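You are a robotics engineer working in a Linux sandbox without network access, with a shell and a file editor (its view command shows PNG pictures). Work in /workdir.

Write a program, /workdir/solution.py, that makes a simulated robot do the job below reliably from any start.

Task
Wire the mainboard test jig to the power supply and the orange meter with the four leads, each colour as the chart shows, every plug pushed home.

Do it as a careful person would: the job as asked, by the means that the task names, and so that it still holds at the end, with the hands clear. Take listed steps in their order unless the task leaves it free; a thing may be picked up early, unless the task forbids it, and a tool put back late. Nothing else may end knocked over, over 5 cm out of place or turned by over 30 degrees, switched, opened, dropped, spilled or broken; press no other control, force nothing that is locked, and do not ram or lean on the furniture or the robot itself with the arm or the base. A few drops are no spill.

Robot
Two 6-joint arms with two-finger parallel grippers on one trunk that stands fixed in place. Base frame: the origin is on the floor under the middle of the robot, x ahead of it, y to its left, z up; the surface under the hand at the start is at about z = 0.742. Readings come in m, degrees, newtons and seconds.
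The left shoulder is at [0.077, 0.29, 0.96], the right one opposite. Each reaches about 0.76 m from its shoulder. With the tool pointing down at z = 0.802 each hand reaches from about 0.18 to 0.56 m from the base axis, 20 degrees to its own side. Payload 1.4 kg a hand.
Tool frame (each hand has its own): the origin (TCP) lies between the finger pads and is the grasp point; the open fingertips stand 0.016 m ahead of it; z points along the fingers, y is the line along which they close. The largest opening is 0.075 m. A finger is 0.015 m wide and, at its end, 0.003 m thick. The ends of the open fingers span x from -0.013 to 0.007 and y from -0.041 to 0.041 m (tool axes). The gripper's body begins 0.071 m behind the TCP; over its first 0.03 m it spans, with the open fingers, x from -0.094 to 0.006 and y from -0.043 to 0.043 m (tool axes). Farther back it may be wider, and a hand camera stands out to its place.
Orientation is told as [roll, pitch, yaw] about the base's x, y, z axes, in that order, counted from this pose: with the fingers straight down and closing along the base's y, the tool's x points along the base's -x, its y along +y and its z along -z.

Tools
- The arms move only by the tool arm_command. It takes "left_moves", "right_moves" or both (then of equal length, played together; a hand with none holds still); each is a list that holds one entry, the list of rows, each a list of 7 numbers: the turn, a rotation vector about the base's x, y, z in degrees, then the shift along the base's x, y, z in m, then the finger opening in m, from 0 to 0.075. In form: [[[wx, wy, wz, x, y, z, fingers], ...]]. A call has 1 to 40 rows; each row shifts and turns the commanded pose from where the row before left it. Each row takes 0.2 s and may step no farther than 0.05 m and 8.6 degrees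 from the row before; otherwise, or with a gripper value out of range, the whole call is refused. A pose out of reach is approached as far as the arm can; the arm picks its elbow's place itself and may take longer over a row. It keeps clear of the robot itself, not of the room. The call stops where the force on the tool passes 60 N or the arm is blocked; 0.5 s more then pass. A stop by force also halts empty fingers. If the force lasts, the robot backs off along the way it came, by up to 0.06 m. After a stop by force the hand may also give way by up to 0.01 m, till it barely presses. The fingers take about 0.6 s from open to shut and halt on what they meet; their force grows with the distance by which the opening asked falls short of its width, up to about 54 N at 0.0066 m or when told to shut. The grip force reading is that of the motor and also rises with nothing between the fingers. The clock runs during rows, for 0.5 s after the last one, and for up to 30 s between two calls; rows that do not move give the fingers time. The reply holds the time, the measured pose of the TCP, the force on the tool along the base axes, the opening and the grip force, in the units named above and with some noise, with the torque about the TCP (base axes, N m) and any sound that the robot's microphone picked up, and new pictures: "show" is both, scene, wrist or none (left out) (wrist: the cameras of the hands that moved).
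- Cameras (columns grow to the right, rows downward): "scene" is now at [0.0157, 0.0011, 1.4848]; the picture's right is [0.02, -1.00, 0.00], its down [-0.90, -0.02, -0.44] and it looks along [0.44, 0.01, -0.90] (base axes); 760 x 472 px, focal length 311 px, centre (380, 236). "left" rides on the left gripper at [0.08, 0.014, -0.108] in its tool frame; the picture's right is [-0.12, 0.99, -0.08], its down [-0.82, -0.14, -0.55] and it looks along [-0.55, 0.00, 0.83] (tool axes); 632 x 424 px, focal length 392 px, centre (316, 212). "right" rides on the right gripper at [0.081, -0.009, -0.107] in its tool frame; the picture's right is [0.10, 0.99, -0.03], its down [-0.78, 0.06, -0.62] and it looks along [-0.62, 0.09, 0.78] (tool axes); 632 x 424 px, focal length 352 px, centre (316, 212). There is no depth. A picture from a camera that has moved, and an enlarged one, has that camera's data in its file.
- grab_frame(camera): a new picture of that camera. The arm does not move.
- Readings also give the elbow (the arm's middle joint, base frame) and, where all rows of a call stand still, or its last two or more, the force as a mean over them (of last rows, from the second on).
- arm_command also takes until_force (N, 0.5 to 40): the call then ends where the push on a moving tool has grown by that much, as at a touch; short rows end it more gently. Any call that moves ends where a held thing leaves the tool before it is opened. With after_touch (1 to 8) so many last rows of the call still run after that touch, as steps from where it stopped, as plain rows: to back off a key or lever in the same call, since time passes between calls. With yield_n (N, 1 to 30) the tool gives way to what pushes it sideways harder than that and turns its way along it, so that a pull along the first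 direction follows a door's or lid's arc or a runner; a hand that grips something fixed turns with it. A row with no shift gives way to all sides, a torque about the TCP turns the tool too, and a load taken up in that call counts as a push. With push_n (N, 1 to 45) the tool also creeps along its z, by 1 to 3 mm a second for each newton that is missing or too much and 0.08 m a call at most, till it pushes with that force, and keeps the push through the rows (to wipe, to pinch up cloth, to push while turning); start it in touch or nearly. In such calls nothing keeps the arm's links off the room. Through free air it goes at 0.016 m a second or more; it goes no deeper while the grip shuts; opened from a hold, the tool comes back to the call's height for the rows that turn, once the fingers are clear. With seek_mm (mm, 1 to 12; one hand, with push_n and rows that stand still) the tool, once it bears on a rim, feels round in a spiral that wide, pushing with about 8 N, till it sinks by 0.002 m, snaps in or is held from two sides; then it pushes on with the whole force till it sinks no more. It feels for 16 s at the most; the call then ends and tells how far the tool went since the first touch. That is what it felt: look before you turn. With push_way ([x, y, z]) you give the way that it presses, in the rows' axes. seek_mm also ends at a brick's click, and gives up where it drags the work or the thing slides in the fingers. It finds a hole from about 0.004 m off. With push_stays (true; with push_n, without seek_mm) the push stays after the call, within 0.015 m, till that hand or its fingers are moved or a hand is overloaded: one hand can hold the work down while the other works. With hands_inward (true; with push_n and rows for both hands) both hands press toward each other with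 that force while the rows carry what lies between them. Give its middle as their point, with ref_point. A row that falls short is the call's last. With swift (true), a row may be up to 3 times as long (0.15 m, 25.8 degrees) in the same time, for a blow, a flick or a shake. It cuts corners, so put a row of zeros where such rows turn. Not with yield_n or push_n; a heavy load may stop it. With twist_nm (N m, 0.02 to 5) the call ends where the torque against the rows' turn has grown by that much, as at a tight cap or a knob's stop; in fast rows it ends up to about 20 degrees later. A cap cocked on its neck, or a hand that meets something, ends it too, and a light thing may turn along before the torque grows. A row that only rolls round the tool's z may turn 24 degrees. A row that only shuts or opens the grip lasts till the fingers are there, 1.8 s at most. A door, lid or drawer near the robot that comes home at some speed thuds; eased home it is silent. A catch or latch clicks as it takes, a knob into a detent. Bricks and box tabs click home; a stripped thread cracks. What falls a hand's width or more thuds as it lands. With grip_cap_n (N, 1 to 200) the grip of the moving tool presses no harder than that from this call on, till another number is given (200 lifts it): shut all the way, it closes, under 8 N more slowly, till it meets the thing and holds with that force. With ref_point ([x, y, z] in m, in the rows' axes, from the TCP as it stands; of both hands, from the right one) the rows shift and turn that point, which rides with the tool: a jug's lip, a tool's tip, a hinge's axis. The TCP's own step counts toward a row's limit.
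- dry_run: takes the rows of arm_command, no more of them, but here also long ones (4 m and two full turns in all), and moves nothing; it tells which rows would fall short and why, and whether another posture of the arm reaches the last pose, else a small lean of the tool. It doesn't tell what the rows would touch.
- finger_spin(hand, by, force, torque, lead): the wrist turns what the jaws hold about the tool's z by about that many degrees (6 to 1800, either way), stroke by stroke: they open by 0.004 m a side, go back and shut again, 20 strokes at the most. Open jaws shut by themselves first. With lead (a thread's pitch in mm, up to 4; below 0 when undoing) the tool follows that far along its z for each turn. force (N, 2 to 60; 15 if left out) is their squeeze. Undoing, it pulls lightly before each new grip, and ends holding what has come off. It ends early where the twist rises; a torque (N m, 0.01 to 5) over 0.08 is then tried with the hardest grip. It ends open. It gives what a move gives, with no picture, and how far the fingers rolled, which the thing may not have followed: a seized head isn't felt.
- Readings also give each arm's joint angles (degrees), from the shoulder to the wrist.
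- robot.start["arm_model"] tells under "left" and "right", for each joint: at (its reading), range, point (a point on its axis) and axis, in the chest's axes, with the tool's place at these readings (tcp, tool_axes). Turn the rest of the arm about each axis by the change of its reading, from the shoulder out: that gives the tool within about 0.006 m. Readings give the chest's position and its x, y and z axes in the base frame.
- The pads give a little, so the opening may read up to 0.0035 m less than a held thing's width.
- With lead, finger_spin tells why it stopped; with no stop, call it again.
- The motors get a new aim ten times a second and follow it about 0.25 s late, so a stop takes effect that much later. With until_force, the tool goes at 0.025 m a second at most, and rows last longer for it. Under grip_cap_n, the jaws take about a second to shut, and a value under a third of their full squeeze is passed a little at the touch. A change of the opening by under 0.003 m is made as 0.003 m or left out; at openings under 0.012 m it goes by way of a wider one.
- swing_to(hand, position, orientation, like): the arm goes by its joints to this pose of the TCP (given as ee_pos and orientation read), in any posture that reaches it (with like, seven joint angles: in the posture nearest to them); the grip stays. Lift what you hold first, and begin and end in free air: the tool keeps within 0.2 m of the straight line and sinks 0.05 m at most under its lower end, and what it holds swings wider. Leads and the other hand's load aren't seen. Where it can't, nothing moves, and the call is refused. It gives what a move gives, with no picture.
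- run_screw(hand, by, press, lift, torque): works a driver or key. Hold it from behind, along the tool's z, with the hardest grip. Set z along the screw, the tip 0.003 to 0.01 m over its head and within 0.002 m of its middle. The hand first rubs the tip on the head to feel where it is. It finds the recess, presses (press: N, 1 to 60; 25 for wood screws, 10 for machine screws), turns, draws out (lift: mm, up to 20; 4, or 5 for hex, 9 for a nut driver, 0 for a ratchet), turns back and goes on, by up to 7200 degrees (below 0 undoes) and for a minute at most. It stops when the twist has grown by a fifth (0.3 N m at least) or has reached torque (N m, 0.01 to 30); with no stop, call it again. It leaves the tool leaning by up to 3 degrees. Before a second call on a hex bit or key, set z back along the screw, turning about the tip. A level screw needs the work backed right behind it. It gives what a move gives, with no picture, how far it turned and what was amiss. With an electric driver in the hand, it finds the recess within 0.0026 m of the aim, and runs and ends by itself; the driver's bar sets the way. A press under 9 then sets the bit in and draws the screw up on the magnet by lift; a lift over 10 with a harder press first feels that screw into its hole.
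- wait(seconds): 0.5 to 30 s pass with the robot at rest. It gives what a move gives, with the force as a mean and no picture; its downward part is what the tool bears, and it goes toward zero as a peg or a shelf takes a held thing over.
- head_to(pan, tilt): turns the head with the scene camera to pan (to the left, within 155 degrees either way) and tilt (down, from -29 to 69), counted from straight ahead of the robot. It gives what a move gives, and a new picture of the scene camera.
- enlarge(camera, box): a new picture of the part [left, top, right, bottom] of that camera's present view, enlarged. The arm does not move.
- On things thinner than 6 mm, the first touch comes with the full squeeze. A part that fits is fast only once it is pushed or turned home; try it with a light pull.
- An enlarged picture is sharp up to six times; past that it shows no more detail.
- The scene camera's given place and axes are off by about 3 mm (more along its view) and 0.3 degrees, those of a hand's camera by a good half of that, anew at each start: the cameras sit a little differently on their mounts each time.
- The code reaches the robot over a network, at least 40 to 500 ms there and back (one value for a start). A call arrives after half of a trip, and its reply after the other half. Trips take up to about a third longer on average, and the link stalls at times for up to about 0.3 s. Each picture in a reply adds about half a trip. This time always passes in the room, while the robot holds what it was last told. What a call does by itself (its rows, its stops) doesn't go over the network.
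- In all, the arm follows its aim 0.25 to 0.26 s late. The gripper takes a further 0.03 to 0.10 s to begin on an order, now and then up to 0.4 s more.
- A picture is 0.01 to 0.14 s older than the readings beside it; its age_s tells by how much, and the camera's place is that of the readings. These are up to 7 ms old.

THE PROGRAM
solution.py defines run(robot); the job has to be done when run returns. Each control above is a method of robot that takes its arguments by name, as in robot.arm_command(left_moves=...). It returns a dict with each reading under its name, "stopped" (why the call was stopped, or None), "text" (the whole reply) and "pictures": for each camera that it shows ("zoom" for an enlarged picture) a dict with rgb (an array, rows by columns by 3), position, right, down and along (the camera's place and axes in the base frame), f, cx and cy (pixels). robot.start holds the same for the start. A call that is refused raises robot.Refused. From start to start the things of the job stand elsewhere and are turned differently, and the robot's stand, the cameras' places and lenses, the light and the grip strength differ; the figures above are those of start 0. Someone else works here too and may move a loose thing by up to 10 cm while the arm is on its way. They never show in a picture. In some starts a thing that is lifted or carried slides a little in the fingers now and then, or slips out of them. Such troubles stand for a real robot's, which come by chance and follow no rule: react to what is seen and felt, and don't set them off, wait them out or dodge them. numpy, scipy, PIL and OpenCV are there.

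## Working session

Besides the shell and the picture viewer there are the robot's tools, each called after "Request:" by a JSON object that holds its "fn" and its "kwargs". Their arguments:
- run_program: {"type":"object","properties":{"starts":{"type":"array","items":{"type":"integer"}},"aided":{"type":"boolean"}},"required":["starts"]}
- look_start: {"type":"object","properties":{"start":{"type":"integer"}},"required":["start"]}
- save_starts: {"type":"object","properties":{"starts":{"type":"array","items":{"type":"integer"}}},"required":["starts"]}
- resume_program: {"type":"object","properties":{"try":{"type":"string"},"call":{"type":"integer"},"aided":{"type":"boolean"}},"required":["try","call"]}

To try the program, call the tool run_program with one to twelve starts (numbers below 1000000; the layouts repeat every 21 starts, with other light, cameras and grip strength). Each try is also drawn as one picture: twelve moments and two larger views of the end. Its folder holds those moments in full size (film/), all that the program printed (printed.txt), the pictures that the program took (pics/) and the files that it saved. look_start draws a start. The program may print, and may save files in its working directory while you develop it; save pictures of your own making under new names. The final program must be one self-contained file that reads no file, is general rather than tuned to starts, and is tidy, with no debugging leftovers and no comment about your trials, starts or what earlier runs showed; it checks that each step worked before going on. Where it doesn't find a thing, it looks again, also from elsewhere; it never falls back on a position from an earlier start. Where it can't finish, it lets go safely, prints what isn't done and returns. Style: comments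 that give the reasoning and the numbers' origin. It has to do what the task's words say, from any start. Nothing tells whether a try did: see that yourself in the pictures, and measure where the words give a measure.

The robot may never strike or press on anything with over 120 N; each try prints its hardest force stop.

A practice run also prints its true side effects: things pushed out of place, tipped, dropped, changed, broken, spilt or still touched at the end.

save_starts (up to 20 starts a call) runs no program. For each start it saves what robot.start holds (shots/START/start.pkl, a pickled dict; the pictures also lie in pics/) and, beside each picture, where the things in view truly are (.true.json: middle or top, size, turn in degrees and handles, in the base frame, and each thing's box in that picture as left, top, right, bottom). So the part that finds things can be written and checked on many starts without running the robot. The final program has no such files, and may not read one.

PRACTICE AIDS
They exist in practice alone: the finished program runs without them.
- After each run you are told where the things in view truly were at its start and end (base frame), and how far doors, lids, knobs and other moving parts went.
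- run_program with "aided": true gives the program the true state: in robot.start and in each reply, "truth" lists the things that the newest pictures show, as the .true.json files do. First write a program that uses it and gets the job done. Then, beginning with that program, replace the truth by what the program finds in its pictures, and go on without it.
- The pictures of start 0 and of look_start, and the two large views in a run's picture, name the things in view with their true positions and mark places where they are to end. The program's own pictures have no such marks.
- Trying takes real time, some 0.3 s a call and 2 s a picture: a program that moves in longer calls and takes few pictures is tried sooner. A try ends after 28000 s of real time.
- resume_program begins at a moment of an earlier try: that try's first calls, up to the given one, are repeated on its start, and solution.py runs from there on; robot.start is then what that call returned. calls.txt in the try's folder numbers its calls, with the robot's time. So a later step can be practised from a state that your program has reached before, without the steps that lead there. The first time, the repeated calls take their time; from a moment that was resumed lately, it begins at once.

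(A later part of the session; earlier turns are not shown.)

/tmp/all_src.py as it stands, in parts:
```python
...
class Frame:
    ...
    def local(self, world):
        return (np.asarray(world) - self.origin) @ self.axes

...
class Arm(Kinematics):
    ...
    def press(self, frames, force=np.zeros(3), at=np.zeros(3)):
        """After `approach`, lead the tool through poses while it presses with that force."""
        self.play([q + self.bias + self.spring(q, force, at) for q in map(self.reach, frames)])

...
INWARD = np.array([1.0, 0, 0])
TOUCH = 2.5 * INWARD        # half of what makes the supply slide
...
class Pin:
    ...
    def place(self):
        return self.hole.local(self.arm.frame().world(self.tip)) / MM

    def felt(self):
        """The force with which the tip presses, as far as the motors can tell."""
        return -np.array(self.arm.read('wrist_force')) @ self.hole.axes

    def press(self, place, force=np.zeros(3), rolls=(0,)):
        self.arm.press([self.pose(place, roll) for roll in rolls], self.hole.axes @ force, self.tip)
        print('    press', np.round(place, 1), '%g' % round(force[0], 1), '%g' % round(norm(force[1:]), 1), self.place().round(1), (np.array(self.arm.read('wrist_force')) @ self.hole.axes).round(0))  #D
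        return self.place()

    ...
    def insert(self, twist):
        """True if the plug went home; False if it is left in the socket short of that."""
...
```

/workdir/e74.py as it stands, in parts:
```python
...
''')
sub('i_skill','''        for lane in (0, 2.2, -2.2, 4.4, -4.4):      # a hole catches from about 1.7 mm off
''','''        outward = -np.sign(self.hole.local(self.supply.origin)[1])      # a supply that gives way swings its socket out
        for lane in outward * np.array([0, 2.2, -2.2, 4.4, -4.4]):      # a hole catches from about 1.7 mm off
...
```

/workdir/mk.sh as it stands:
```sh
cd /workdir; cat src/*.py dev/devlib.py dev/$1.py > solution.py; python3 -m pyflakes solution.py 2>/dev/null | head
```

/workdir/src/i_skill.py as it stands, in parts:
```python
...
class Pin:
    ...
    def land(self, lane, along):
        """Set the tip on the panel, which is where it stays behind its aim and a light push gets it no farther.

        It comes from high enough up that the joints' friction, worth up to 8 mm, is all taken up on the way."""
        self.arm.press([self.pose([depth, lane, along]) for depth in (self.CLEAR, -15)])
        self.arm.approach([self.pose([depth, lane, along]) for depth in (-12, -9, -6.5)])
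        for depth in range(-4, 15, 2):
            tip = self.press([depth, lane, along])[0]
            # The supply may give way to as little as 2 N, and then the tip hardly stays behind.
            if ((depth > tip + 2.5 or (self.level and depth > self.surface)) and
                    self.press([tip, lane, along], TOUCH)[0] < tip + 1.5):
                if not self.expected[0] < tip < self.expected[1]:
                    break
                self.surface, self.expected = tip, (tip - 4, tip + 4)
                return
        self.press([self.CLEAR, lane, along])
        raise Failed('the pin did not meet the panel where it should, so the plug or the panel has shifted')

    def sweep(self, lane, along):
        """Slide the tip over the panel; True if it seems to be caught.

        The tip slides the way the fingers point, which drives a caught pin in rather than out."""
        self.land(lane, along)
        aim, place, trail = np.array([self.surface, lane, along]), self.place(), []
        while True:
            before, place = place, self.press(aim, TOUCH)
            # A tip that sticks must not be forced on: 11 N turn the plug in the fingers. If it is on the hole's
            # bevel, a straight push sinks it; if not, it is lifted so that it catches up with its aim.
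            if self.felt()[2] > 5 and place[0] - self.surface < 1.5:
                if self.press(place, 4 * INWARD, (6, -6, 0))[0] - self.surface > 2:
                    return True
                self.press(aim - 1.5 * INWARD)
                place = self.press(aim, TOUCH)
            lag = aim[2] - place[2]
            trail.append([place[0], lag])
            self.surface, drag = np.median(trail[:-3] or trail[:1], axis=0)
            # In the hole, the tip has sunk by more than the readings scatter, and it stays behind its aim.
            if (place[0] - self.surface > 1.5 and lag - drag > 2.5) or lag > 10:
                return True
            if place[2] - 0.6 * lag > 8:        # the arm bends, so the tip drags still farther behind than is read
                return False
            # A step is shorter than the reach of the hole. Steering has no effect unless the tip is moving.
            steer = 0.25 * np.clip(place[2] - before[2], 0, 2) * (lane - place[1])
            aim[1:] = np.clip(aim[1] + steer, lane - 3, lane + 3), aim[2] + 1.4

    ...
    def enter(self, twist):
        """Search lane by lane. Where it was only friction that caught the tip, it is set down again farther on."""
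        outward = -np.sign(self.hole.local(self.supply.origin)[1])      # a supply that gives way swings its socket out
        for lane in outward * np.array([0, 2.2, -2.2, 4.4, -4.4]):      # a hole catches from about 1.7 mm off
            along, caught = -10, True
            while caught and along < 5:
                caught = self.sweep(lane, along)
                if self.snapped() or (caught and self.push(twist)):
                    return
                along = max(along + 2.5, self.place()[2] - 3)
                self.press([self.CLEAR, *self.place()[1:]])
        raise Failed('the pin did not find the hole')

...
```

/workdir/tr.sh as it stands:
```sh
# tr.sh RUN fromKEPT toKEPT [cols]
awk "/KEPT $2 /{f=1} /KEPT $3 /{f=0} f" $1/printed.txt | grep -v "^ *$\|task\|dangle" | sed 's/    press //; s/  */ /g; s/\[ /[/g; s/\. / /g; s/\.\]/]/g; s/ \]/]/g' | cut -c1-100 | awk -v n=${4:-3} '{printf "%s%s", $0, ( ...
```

View /workdir/view/a.png

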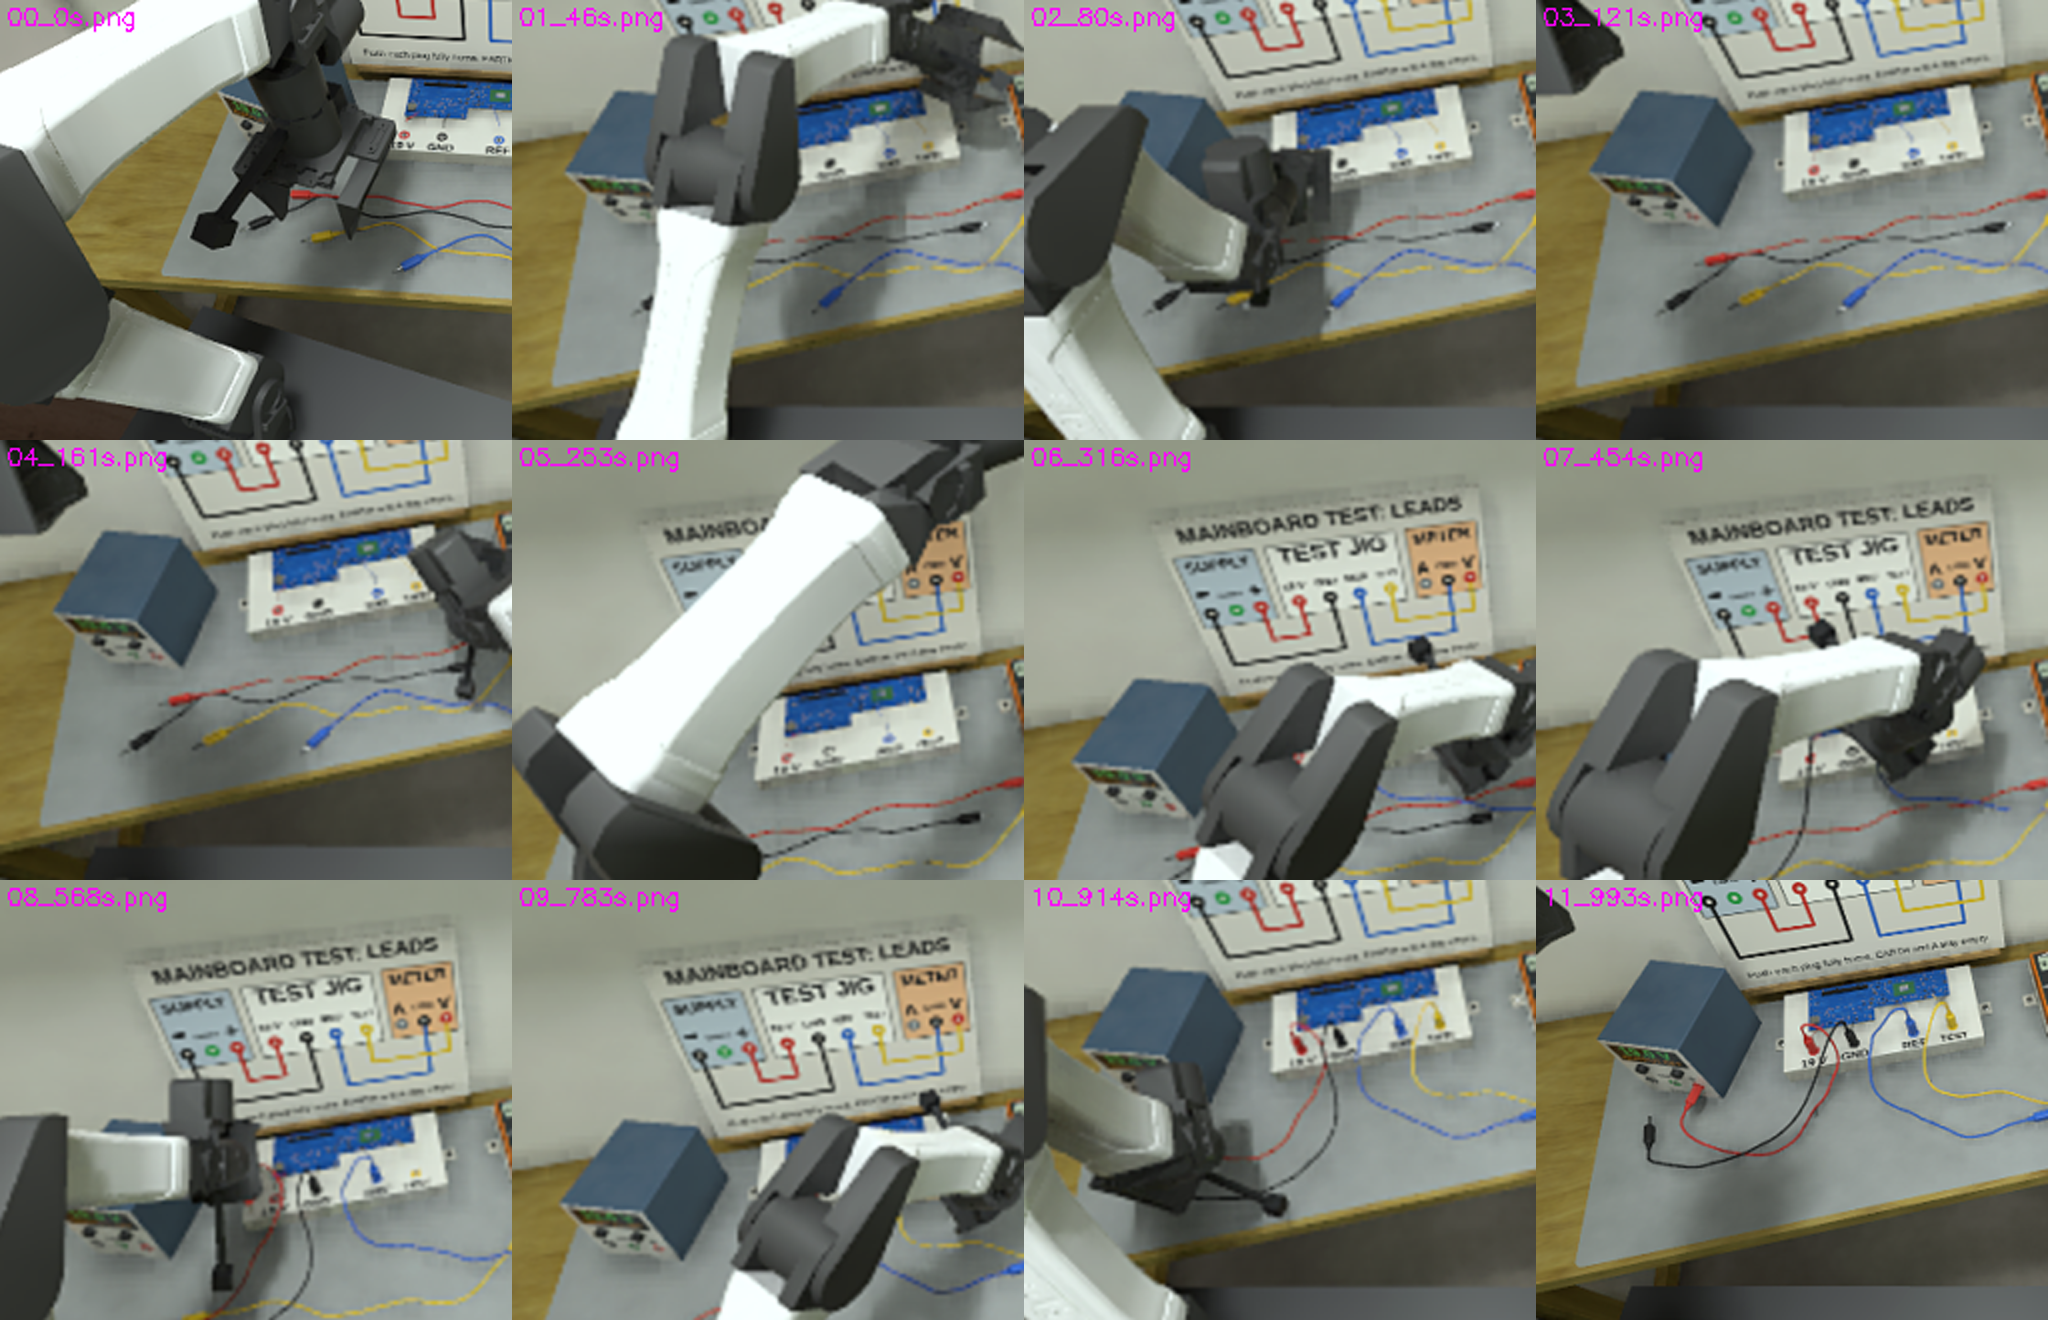

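```bash
cd /workdir && for r in 065_start105 065_start89 066_start15 066_start16 063_start89; do W=420 python3 ins.py runs/$r | grep -A1 "==\|> supply" | grep -v "^--\|stage\|jig" | cut -c1-460; done; bash tr.sh runs/071_start36 s6 s7 4; bash tr.sh runs/071_start36 s10 s11 4
```

```text
== runs/065_start105
  0.4  0.1 -0.   0.1  0.1  0.4 -1.4  0.3  0.8 -1.2  1.1 -1.5  0.5 -1.3  0.1  0.4  0.7  1.3 -0.2  0.1 -0.9 -1.5  1.1  0.5  0.7  0.1 -0.4 -0.2 -0.9 -0.7  0.8  0.5  1. ]
 <s5@399> supply + red [-0.34 -0.17] None
   g10.8 <s6@436> supply + red [-0.07 -0.19] ('right', 0.0, ([0.96, 0.  , 0.29]))
   g10.8 r0.5[ 1.8 -19.1 -20.4] r0.43[ 0.4 -0.4 -0.2] r0.44[0.7 0.1 0.7]      |t -4 -2 0 2 3 4 4 |s(1) 4.4 4.4 4.3 4.3 4.4 5.3 6.7 7.4 8.3 |p(1.2,-3.0) 13 16 17 18 19 20 21 22 |uF15/8 18
 <s7@500> supply - black [-0.28 -0.15] None
   g10.8 <s8@537> supply - black [-0.05 -0.18] ('right', 0.0, ([0.96, 0.  , 0.29]))
   g14.8 r0.79[0.3 0.5 0.9]      |t -4 -2 0 2 2 3 |s(1) 3.6 3.6 3.4 |p(0.7,-8.3) 5 |t 1 |s(3) 3.9 3.6 3.6 |p(3.2,-6.4) 5 |t 1 |s(1) 3.7 3.5 |p(0.9,-4.8) 5 |t 1 |s(2) 3.8 3.7 |p(0.6,-2.5) 7 10 11 12 |uF12/6 10 |t -21 -6 -5 |s(1) -4.2 |t -25
 <s9@622> supply - black [-0.1  -0.08] None
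   g10.8 <s10@659> supply - black [ 0.07 -0.13] ('right', 0.0, ([0.96, 0.  , 0.29]))
   g10.8 r0.81[-0.1 0.3 0.5]      |t -4 -2 0 3 3 3 |s(0) 4.5 4.5 4.4 4.3 |p(0.8,-8.9) 6 |t 0 |s(1) 4.3 4.1 4.1 4.8 5.1 6.4 7.4 7.8 |p(1.0,-1.2) 14 17 18 18 19 21 22 |uF11/5 19
== runs/065_start89
 -0.   0.1 -0.1 -0.1  0.   0.6  0.1  0.1 -0.3 -0.5  1.1  1.4 -0.8 -0.9  1.2 -1.9  0.  -0.6  0.7  1.2 -0.5 -0.8 -0.1  0.4 -0.6  0.2  1.5  0.2 -1.1 -0.4 -1.1 -0.2  1.4]
 <s5@383> supply + red [-0.33 -0.15] ('left', 0.0, ([-0.64,  0.  ,  0.77]))
   g10.2 r0.84[-0.8 -0.3 -2.2]      |t -3 -2 -0 3 5 6 7 7 |s(-0) 7.5 7.5 7.3 7.8 8.3 9.5 |p(-0.6,-4.9) 11 11 11 |uF14/4 11 |t -26 -4 -2 -0 1 4 5 7 8 8 |s(-1) 8.5 8.5 8.2 8.9 9.8 |p(-0.8,-2.6) 11 11 11 11 |uF10/7 11 |t -26 -4 -2 -1 1 2 4 4 |s(-1) 3.8 |t -23
 <s6@488> supply + red [-0.21 -0.09] ('left', 0.0, ([-0.64,  0.  ,  0.77]))
   g10.2 r0.91[-0.5 -0.1 -1.7]      |t -4 -2 -0 2 3 3 |s(-0) 4.1 4.1 3.6 3.4 3.6 3.9 4.0 4.1 5.1 6.1 7.0 |p(1.3,-2.0) 8 8 8 |uF1/7 8 |t -27 -4 -1 -1 2 3 4 4 |s(-0) 4.3 4.3 4.2 4.4 5.3 6.4 7.2 |p(1.1,-1.9) 10 12 12 13 14 17 |uF2/9 17
 <s7@571> supply - black [-0.24 -0.17] ('left', 0.0, ([-0.64,  0.  ,  0.77]))
   g10.2 r0.48[-1.1 1. -2.3]      |t -3 -1 0 1 3 3 |s(0) 3.2 3.2 3.2 3.1 3.6 |p(0.1,-6.9) 4 |t 1 |s(0) 3.4 3.4 4.0 5.0 5.2 6.2 |p(0.9,-2.6) 6 7 7 |uF4/7 7 |t -28 -4 -2 0 2 3 4 5 |s(0) 5.1 5.1 4.9 5.5 7.0 |p(0.9,-2.4) 8 11 12 15 18 |uF4/6 18
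== runs/066_start15
  0.3  0.1  0.   0.1  0.1  0.8 -0.5 -0.5 -0.  -0.4 -0.1 -0.9 -0.5  0.4 -0.3  0.4  0.3  0.2  0.9  0.5 -0.8 -0.3  0.1  0.8 -0.5  1.1  0.3 -0.2  1.  -0.3  0.7 -0.7 -1.4]
== runs/066_start16
  0.   0.1 -0.1  0.   0.1  0.7  0.3  0.2 -0.3 -1.4  1.6 -0.   1.5  0.6 -1.2  0.5 -2.1 -0.2  0.1  1.1  0.7  0.8  0.6 -0.2 -1.2 -0.2  0.7 -0.2 -0.6  0.7 -1.3  0.  -0.6]
 <s4@394> supply + red [-0.33 -0.21] None
   g10.5 <s5@431> supply + red [-0.36 -0.16] ('left', 0.0, ([-0.64,  0.  ,  0.77]))
   g10.4 r0.9[ 0.4 2. -0.3]      |t -4 -2 -0 2 3 2 |s(0) 3.3 3.3 3.2 2.8 |p(0.3,-9.7) 3 |t -0 |s(2) 3.2 2.9 |p(1.6,-8.8) 4 |t -0 |s(2) 3.0 3.0 |p(1.2,-7.0) 3 |t -1 |s(0) 2.8 2.8 |p(0.9,-6.3) 3 |t -2 |s(0) 3.0 3.0 |p(0.6,-5.8) 4 |t 0 |s(-0) 2.7 2.7 2.8 2.9 2.9 |p(-0.2,3.8) 3 |t -1 |s(0) 3.2 3.2 |p(0.3,4.2) 4 |t -2 |s(-0) 3.0 2.9 2.9 |p(0.5,4.8) 4 |t -1 |s(0) 2.9 3.1 |p(0.4,6.9) 4 |t -0 |s(-1) 3.0 3.1 |p(-0.4,8.5) 4 |t -1 |s(0) 3.2 |t -27 -4 -1 1 3 3
 <s6@566> supply - black [-0.29 -0.16] None
   g10.5 <s7@603> supply - black [-0.33 -0.11] ('left', 0.0, ([-0.64,  0.  ,  0.77]))
   g10.4 r0.91[ 0.5 2. -0.8]      |t -4 -2 0 2 3 4 4 |s(1) 3.9 3.9 3.9 4.0 |p(1.0,-8.5) 4 |t -1 |s(1) 4.2 4.8 5.1 5.7 5.6 |p(0.1,-4.7) 8 8 8 |uF11/6 8 |t -26 -4 -1 0 2 2 2 |s(0) 2.5 2.4 2.6 2.1 2.0 1.9 2.1 2.2 |p(0.3,1.1) 3 |t -0 |s(1) 2.7 2.0 |p(-0.1,2.0) 3 |t -1 |s(2) 2.3 2.2 |p(1.2,3.5) 3 |t 0 |s(-0) 1.9 1.7 |p(-0.3,4.7) 3 |t -1 |s(1) 2.4 2.2 |p(0.7,5.9) 3 |t -0 |s(0) 2.1 1.7 |p(0.1,8.0) 3 |t -0 |s(0) 2.5 2.3 |p(0.4,9.0) 3 |t -0 |s(-1) 2.3 |t -24
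 <s8@779> supply - black [-0.21 -0.07] ('left', 0.0, ([-0.64,  0.  ,  0.77]))
   g14.5 r0.88[-0.2 0. -0.6]      |t -4 -1 1 3 3 4 4 |s(1) 3.8 3.8 3.8 |p(0.4,-9.2) 4 |t 0 |s(1) 3.6 3.4 |p(0.1,-9.2) 4 |t -0 |s(1) 4.1 3.8 |p(0.4,-8.1) 4 |t 0 |s(1) 3.5 3.7 |p(0.1,-5.9) 4 |t 0 |s(1) 3.6 3.5 3.5 4.3 5.7 6.1 |p(-2.1,-0.8) 8 10 12 12 13 14 14 15 16 18 |uF17/15 18
== runs/063_start89
 -0.1 -0.  -0.1 -0.   0.   0.4  0.   0.  -0.8 -1.3  1.   1.  -1.1 -0.5  1.3 -1.4  0.   0.8  0.6  1.3 -0.3 -1.  -0.4 -0.6 -0.5  0.1  1.7 -0.4 -0.9  0.5 -0.  -0.7  1.3]
 <s5@376> supply + red [-0.31 -0.13] ('left', 0.0, ([-0.64,  0.  ,  0.77]))
   g10.2 r0.86[ 0. -1.1 -0.9]      |t -4 -1 0 2 3 3 |s(1) 3.0 3.0 2.8 3.2 3.3 3.3 4.4 4.5 4.6 4.5 4.6 4.9 |p(-1.4,4.8) 5 5 5 |uF15/7 5 |t -24 -4 -2 0 3 3 4 6 6 |s(-2) 6.3 6.3 6.5 6.9 7.0 7.1 7.6 8.3 8.7 |p(-1.8,8.9) 8 8 9 |uF11/7 9 |t -26 -4 -2 0 2 3 4 4 |s(-0) 4.7 4.7 4.7 5.9 6.7 7.4 |p(-1.9,9.1) 8 9 9 |uF12/7 9 |t -26 -4 -3 0 2 2 |s(2) 1.8 1.8 1.9 1.8 1.9 1.9 2.1 2.1 2.0 2.2 2.1 2.0 2.1 2.1 |t -26 -5 -4 -0 1 2 2 |s(-4) 1.9 1.9 1.7 1.9 2.0 1.8 1.9 1
 <s6@607> supply + red [-0.25 -0.1 ] ('left', 0.0, ([-0.64,  0.  ,  0.77]))
   g10.2 r0.89[-0.3 0.2 -0.7]      |t -4 -2 -0 1 3 4 5 |s(0) 4.9 4.9 5.0 4.9 4.7 4.9 4.9 5.1 6.6 7.7 |p(-0.4,2.8) 9 10 11 11 12 12 13 14 15 16 17
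 <s7@673> supply - black [-0.27 -0.17] None
   g10.2 <s8@711> supply - black [-0.3  -0.13] ('left', 0.0, ([-0.64,  0.  ,  0.77]))
   g10.2 r0.58[-0.3 0.9 -0.9]      |t -3 -1 1 3 3 3 |s(2) 3.3 3.3 3.0 3.4 4.0 4.8 5.8 8.2 |p(0.1,-1.8) 11 12 13 14 16 18 |uF2/8 18
KEPT s6 at call 440 t 0 cpu 105 || supply + red [-0.31 -0.22] ('left', 0.2, array([-0.77, 0 , 0.64])) ||  touch -4 [-0.3 0.7 -1] [0.9, -2.9, 11.7] ||  grip 0.0108 [-0.4 0.7 -0.5] [2.4, -0.8, 6.0]
 ring red 0.9 [0.1 0.5 -0.1] [-0.2 0.4 -0.1] || [-4 0 -10] 0 0 [-3.7 -0.7 -10.6] [-1 -1 -0] || [-2 0 -10] 0 0 [-0.8 -1.3 -11.1] [-2 -0 -0] || [0 0 -10] 0 0 [0.7 -1.2 -11.1] [-1 0 -1]
[2 0 -10] 0 0 [1.2 -0.3 -9.4] [-1 -1 -1] || [4 0 -10] 0 0 [2 -0.2 -8.8] [-3 -1 -1] || [6 0 -10] 0 0 [2.3 -0.1 -7.4] [-3 0 -2] || [2.3 0 -10] 2.5 0 [2.9 0.2 -9.6] [-2 1 1]
[2.3 0 -10] 2.5 0 [2.9 0.2 -9.6] [-2 1 1] || [2.3 0 -8.6] 2.5 0 [2.7 -0.4 -8.9] [-3 -0 -3] || [2.3 0.1 -7.2] 2.5 0 [2.8 -0.1 -6.6] [-2 0 -2] || [2.3 0.1 -5.8] 2.5 0 [2.7 0.3 -5] [-4 1 -3]
[2.3 -0 -4.4] 2.5 0 [3 -0.1 -3.6] [-2 -1 -2] || [2.3 0 -3] 2.5 0 [3.4 -0.3 -2.8] [-2 -1 -2] || [2.3 0.1 -1.6] 2.5 0 [4.9 -0.3 -1.8] [-1 -1 -0] || [2.3 0.2 -0.2] 2.5 0 [5.7 -0.5 -0.9] [-3 -0 -3]
[2.3 0.3 1.2] 2.5 0 [6.2 -0.9 -0.2] [-4 -1 -5] || [2.3 0.4 2.6] 2.5 0 [6.8 -1.2 0.1] [-6 -2 -8] ||  rolls -24.0 16.0 || [6.8 -1.2 0.1] 5 4 [12.5 2.8 -2.5] [-2 -3 -3]
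[12.5 -0.6 0.7] 5 4 [15.9 3 -0.5] [-2 -3 -4] ||  [486] heard snap stopped None || [15.9 0.5 1.9] 5 4 [23.2 3.5 -1.1] [0 -2 -1] || [22.4 1.9 -0.4] 1.5 0 [24.9 1.6 -0.3] [-2 1 0]

KEPT s10 at call 656 t 0 cpu 127 || supply - black [-0.32 -0.1] ('left', 0.0, array([-0.64, 0 , 0.77])) ||  touch -4 [2.2 -0.1 -1.2] [-3.4, -1.4, 6.3] ||  grip 0.0108 [2.3 0.8 -0.6] [-0.6, -0.5, 0.1]
 ring plain 0.9 [0.2 1.6 -1.1] [0.1 1.7 -1] || [-4 0 -10] 0 0 [-4.8 0.1 -10] [-2 1 -0] || [-2 0 -10] 0 0 [-2.2 -0.3 -10.3] [-3 1 -1] || [0 0 -10] 0 0 [-0.1 -0.3 -10.3] [-2 2 -1]
[2 0 -10] 0 0 [1.7 -0.5 -10.1] [-2 3 -1] || [4 0 -10] 0 0 [3.6 -0.6 -10.1] [-2 1 -1] || [6 0 -10] 0 0 [4.6 -0.3 -9.7] [-1 1 -2] || [8 0 -10] 0 0 [6.7 -0.8 -9.7] [-4 2 -1]
[10 0 -10] 0 0 [7.9 -0.2 -9.5] [-2 2 -1] || [12 0 -10] 0 0 [9.7 0 -8.5] [-3 3 -1] || [14 0 -10] 0 0 [11.3 0.2 -8.7] [-3 1 -1] || [11.3 0 -10] 2.5 0 [12.4 -0.3 -10.7] [-1 -0 0]
[11.3 0 -10] 2.5 0 [12.4 -0.3 -10.7] [-0 0 1] || [11.3 0 -8.6] 2.5 0 [13.3 -0.8 -10.6] [-2 2 -1] || [11.3 0 -7.2] 2.5 0 [13.1 -0.7 -9.6] [-2 0 -2] || [11.3 0.2 -5.8] 2.5 0 [14 -0.4 -8.4] [-1 -1 0]
[11.3 0.3 -4.4] 2.5 0 [14.3 -0.5 -7.1] [-3 1 -1] || [11.3 0.5 -3] 2.5 0 [14.4 -0.5 -5.8] [-3 3 -1] || [11.3 0.7 -1.6] 2.5 0 [14.7 -0.5 -5] [-2 -0 -2] || [11.3 0.8 -0.2] 2.5 0 [14.8 -0.6 -4.1] [-1 0 -2]
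[11.3 0.9 1.2] 2.5 0 [15 -0.4 -3] [-1 -0 -1] || [11.3 1 2.6] 2.5 0 [15.6 -0.8 -1.7] [0 0 -2] || [11.3 1.2 4] 2.5 0 [16.1 -0.7 0.2] [-1 2 -2] || [11.3 1.6 5.4] 2.5 0 [16.8 -1.6 0.6] [-2 1 -3]
[11.3 1.8 6.8] 2.5 0 [17 -1.5 0.7] [-2 1 -3] ||  rolls -20.0 20.0 || [17 -1.5 0.7] 5 4 [19 5 3.9] [1 -0 2] || [19 -0.9 4.8] 5.3 4.2 [21.3 7.8 7.8] [2 -3 2]
[21.2 6.7 2.6] 1.5 0 [22.3 8.2 3.8] [1 -2 1] || [-24 8.2 3.8] 0 0 [-24.5 7.6 6.4] [1 -1 2] || [-4 0 0.8] 0 0 [-3.7 -0.9 1.2] [-1 -0 -1] || [-2 0 0.8] 0 0 [-1.7 -1 0.1] [-1 1 -1]
[0 0 0.8] 0 0 [1.5 -1.6 -0.3] [-2 2 -2] || [2 0 0.8] 0 0 [3 -0.6 -0] [-2 1 -1] || [4 0 0.8] 0 0 [4.7 -0.9 0] [-2 1 -1] || [6 0 0.8] 0 0 [6.6 0.5 1.3] [-2 2 -1]
[8 0 0.8] 0 0 [8.5 0.9 0.8] [-2 2 -2] || [10 0 0.8] 0 0 [10.8 1.2 0.9] [-1 1 -1] || [12 0 0.8] 0 0 [13.1 -0.4 0.1] [-2 2 -2] || [14 0 0.8] 0 0 [15 -0.3 0.8] [-2 2 -1]
[-24 0 0.8] 0 0 [-22.7 -1.9 3] [2 -1 3] || supply -: the pin did not meet the panel where it should, so the plug or the panel has shifted. ||  touch 2 [0.1 -0.1 2.1] [-0.5, -1.9, 0.3] || Traceback (most recent call last):
  File "/workdir/ins.py", line 21, in <module>
    flush()
    ~~~~~^^
  File "/workdir/ins.py", line 12, in flush
    if kind!=prev: out+=' |'+kind+(('(%.0f)'%p[1]) if kind=='s' else ('(%.1f,%.1f)'%(a[1],a[2])) if kind=='p' else ('F%d/%d'%(-last[4][0],last[1])) if kind=='u' else '')
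                                                                                                                               ^^^^
UnboundLocalError: cannot access local variable 'last' where it is not associated with a value
```

```bash
cd /workdir && cat > e76.py <<'EOF'
import sys; sys.path.insert(0,'/workdir'); from ed import *
sub('i_skill','''            # The supply may give way to as little as 2 N, and then the tip hardly stays behind.
            if ((depth > tip + 2.5 or (self.level and depth > self.surface)) and
                    self.press([tip, lane, along], TOUCH)[0] < tip + 1.5):
''','''            overdue = self.level and depth > self.surface + 3       # the supply may give way to less than can be felt
            if overdue or (depth > tip + 2.5 and self.press([tip, lane, along], TOUCH)[0] < tip + 1.5):
''')
sub('i_skill','''    def sweep(self, lane, along):''','''    def nudge(self):
        """A light, straight push that sinks a tip which is on the hole's bevel; returns how deep it then is."""
        return self.press(self.place(), 4 * INWARD, (6, -6, 0))[0] - self.surface

    def sweep(self, lane, along):''')
sub('i_skill','''            # A tip that sticks must not be forced on: 11 N turn the plug in the fingers. If it is on the hole's
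            # bevel, a straight push sinks it; if not, it is lifted so that it catches up with its aim.
            if self.felt()[2] > 5 and place[0] - self.surface < 1.5:
                if self.press(place, 4 * INWARD, (6, -6, 0))[0] - self.surface > 2:
''','''            # A tip that sticks must not be forced on: 11 N turn the plug in the fingers.
            # Unless it is at the hole, it is lifted so that it catches up with its aim.
            if self.felt()[2] > 5 and place[0] - self.surface < 1.5:
                if self.nudge() > 2:
''')
sub('i_skill','''or lag > 10:
                return True''','''or lag > 10:
                self.nudge()
                return True''')
sub('i_skill','''        outward = -np.sign(self.hole.local(self.supply.origin)[1])      # a supply that gives way swings its socket out
        for lane in outward * np.array([0, 2.2, -2.2, 4.4, -4.4]):      # a hole catches from about 1.7 mm off
''','''        for lane in (0, 2.2, -2.2, 4.4, -4.4):      # a hole catches from about 1.7 mm off
''')
EOF
python3 e76.py; sed -i "2s/.*/STEPS=2/" dev/d7.py; bash mk.sh d7
```

```text
(no output)
```

Request:
{"fn": "resume_program", "kwargs": {"try": "071_start36", "call": 498}}

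```text
start 36: the program ran to its end; ended at 1130 s after 142 calls; force stops 0; side effects: none; picture: runs/074_start36/film.png
truly, at the start (base frame, m): red patch lead middle [0.439, 0.239, 0.744]; red banana plug middle [0.383, 0.47, 0.747], turned 15.0 degrees; red banana plug middle [0.494, 0.008, 0.747], turned 14.0 degrees; yellow patch lead middle [0.377, 0.186, 0.744]; yellow banana plug middle [0.325, 0.406, 0.747], turned 32.0 degrees; yellow banana plug middle [0.466, -0.011, 0.747], turned 55.0 degrees; black patch lead middle [0.401, 0.3, 0.744]; black banana plug middle [0.319, 0.503, 0.747], turned 45.0 degrees; black banana plug middle [0.438, 0.069, 0.747], turned 11.0 degrees; blue patch lead middle [0.371, 0.061, 0.745]; blue banana plug middle [0.323, 0.267, 0.747], turned 48.0 degrees; blue banana plug middle [0.394, -0.153, 0.747], turned 46.0 degrees; small power supply middle [0.509, 0.527, 0.805], turned -96.0 degrees
truly, at the end (base frame, m): red patch lead middle [0.442, 0.393, 0.766]; red banana plug middle [0.52, 0.348, 0.778], turned 101.0 degrees; red banana plug middle [0.47, 0.509, 0.774], turned 68.0 degrees; yellow patch lead middle [0.478, 0.087, 0.769]; yellow banana plug middle [0.566, 0.146, 0.778], turned 134.0 degrees; yellow banana plug middle [0.442, -0.119, 0.747], turned -6.0 degrees; black patch lead middle [0.408, 0.394, 0.777]; black banana plug middle [0.533, 0.29, 0.778], turned 150.0 degrees; black banana plug middle [0.381, 0.587, 0.747], turned -41.0 degrees; blue patch lead middle [0.46, 0.184, 0.765]; blue banana plug middle [0.427, 0.0, 0.747], turned -163.0 degrees; blue banana plug middle [0.553, 0.204, 0.779], turned -38.0 degrees
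```

```bash
cd /workdir && cat > pr.sh <<'EOF'
grep -v "^ *$\|task\|dangle" $1/printed.txt | sed 's/    press //; s/  */ /g; s/\[ /[/g; s/\. / /g; s/\.\]/]/g; s/ \]/]/g' | cut -c1-100 | awk -v n=${2:-3} '{printf "%s%s", $0, (NR%n?" || ":"\n")}'; echo
EOF
bash pr.sh runs/074_start36
```

```text
RESUME (1.2000000000000455, '/workdir/runs/071_start36/s7.pkl', 498) || supply - black [-0.29 -0.18] ('left', 0.0, array([-0.64, 0 , 0.77])) ||  touch -4 [0.2 1.8 -1] [-2.1, -4.1, 10.0]
 grip 0.0108 [0.4 1.9 -0.5] [0.8, -1.1, 1.3] ||  ring plain 0.86 [0.1 1.6 -0.2] [-0.1 1.6 -0.1] || [-4 0 -10] 0 0 [-3.3 -1.3 -10.2] [-1 1 0]
[-2 0 -10] 0 0 [-1.4 -2.1 -11] [-2 1 -1] || [0 0 -10] 0 0 [0.1 -2.4 -10.5] [-1 2 -2] || [2 0 -10] 0 0 [2.5 -1.2 -10] [-1 2 -1]
[4 0 -10] 0 0 [4 -1.6 -10.3] [-2 2 -2] || [6 0 -10] 0 0 [5.2 -2.1 -9.2] [-2 1 -0] || [8 0 -10] 0 0 [6.7 -2.5 -9.3] [-3 2 -1]
[6.7 0 -10] 2.5 0 [9.5 -3.5 -12] [-0 -1 -0] || [6.7 0 -8.6] 2.5 0 [9.8 -4.1 -11] [-2 2 -1] || [6.7 1 -7.2] 2.5 0 [9.7 -3.9 -11] [-0 -0 -1]
[6.7 1 -5.8] 2.5 0 [10.1 -3.4 -10] [-0 -2 -1] || [6.7 1.9 -4.4] 2.5 0 [10.1 -2.9 -9] [-2 -1 -2] || [6.7 2.6 -3] 2.5 0 [10.7 -1.9 -7.9] [-1 -1 -1]
[6.7 3 -1.6] 2.5 0 [10.8 -0.9 -6] [-1 -0 -1] || [6.7 3 -0.2] 2.5 0 [10.7 -0.8 -4.8] [-1 0 -2] || [6.7 3 1.2] 2.5 0 [10.8 -0.7 -3.7] [-1 -0 -2]
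[6.7 3 2.6] 2.5 0 [10.6 -0.1 -1.8] [-0 1 -1] || [6.7 3 4] 2.5 0 [10.9 -0.4 -0.9] [-2 1 -2] || [6.7 3 5.4] 2.5 0 [11.3 -0.7 0.3] [-1 1 -1]
[6.7 3 6.8] 2.5 0 [11.8 -1.3 0.6] [-2 1 -2] || [6.7 3 8.2] 2.5 0 [12.8 -1.7 1.3] [-2 1 -2] || [6.7 3 9.6] 2.5 0 [13.6 -2 1.4] [-3 2 -3]
[13.6 -2 1.4] 4 0 [18.2 -1.9 -1.2] [-0 0 3] ||  rolls -20.0 20.0 || [18.2 -1.9 -1.2] 5 4 [21.8 1.5 -1.1] [1 -3 3]
[21.8 -1.8 -0.6] 5 4 [25.7 0.9 -0.9] [2 -2 2] || [25.7 -1.7 -0.5] 5 4.7 [29.8 1.3 -0.4] [2 -3 2] || [30 1 -0.6] 1.5 0 [31.7 0.6 -1.1] [-0 -1 1]
 gap -1.0 -0.9998304248641559 [62 74 8 94 -1 -59] [0.0116 0.0815 0.1262] ||  brace False ||  rolls -20.0 20.0
[31.7 0.6 -1.1] 5 4 [35.9 3.5 -1] [2 -3 2] || [35.9 0.7 -0.6] 5 4.7 [40.5 3.9 -0.9] [2 -2 1] || [40.5 0.7 -0.4] 5 5.5 [44.1 5 -0.9] [1 -2 0]
[44.1 0.7 -0.3] 5 6.2 [48.2 2.4 0.4] [-1 -3 -3] || [48.2 0.9 0.7] 5 7 [50.1 1.1 1.4] [-0 -3 -4] || [50.1 1 1.4] 5.2 7.3 [51.3 -0.1 3] [-5 -4 -7]
[51.3 1.2 2.9] 5.8 8.2 [52.2 -1.4 4.5] [-3 -4 -6] || [52.2 1.3 4.1] 6.7 9.4 [53.1 -3.2 5.6] [-4 -3 -8] || [53.1 1.5 4.9] 7.7 10.8 [54.9 -4.3 6.4] [-5 -4 -10]
[54.9 1.5 5.6] 8.2 11.4 [56.7 -5.4 7.8] [-2 -5 -4] || [57.9 -6.7 3] 1.5 0 [56.9 -8.6 5.4] [-2 3 2] ||  rolls -20.0 20.0
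[57.2 -8.9 4.9] 5 4 [59.5 -7.8 4.7] [1 -3 1] || [59.5 -8.9 4.9] 5.1 4.9 [61.8 -8.8 5.9] [-0 -4 0] || [61.8 -8.7 5.9] 5.1 5.7 [63.1 -8.9 8.4] [0 -4 0]
[63.1 -8.4 8.3] 5.7 7.1 [64.8 -10.6 9.6] [-1 -4 -3] || [65.4 -11.3 8.3] 1.5 0 [65.5 -12.6 7.9] [-2 2 -0] || [65.5 -12.6 7.9] -0 3 [65.1 -13.7 7.3] [-2 2 2]
[57.5 -12.6 7.9] -0 3 [59.1 -12.7 6.7] [3 -3 3] || [49.5 -12.6 7.9] -0 3 [54.8 -16.8 1] [2 -2 3] || [41.5 -12.6 7.9] -0 3 [47.5 -17.7 2.2] [2 -2 2]
[33.5 -12.6 7.9] -0 3 [39 -17.4 1.5] [3 -1 2] || [25.5 -12.6 7.9] -0 3 [31.5 -16.8 0.9] [2 -2 2] || [31.5 -16.8 0.9] 6 6 [30.8 -4.7 7.2] [1 -1 2]
[30.8 -4.7 7.2] 1.5 1.5 [29.6 0.4 10] [1 -2 2] ||  gap -1.0 -0.9999497924229654 [56 75 8 94 -2 33] [0.0196 0.1152 0.1262] ||  brace False
 rolls -20.0 20.0 || [29.6 0.4 10] 5 4 [32.2 8.5 11.5] [1 -2 2] || [32.2 0.7 12.6] 5 4.7 [31.9 10 16.8] [2 -2 2]
[31.9 1.5 18] 6.2 5.9 [31.1 13.3 22.6] [1 -2 2] || [31.3 11.3 11.5] 1.5 0 [33.9 11.9 10] [2 -1 2] || supply -: the plug fell out of the socket.
KEPT s8 at call 602 t 0 cpu 9 || supply - black [-0.33 -0.02] None ||  stage left 6.54 0.044 [-0.347 -0.027 -0.358 -0.087] 45 37
 touch -4 [0.2 0.1 -1.2] [-4.3, -3.3, 9.3] ||  grip 0.0016 [0.5 0.3 -0.4] [-0.8, -0.9, 5.5] ||  touch 2 [0.4 -0.7 2.2] [-0.3, -1.2, 2.2]
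KEPT s9 at call 640 t 0 cpu 16 || Not done: supply - has no plug; meter COM has no plug; meter V has no plug. || 
```

```bash
cd /workdir && bash mk.sh d6
```

```text
(no output)
```

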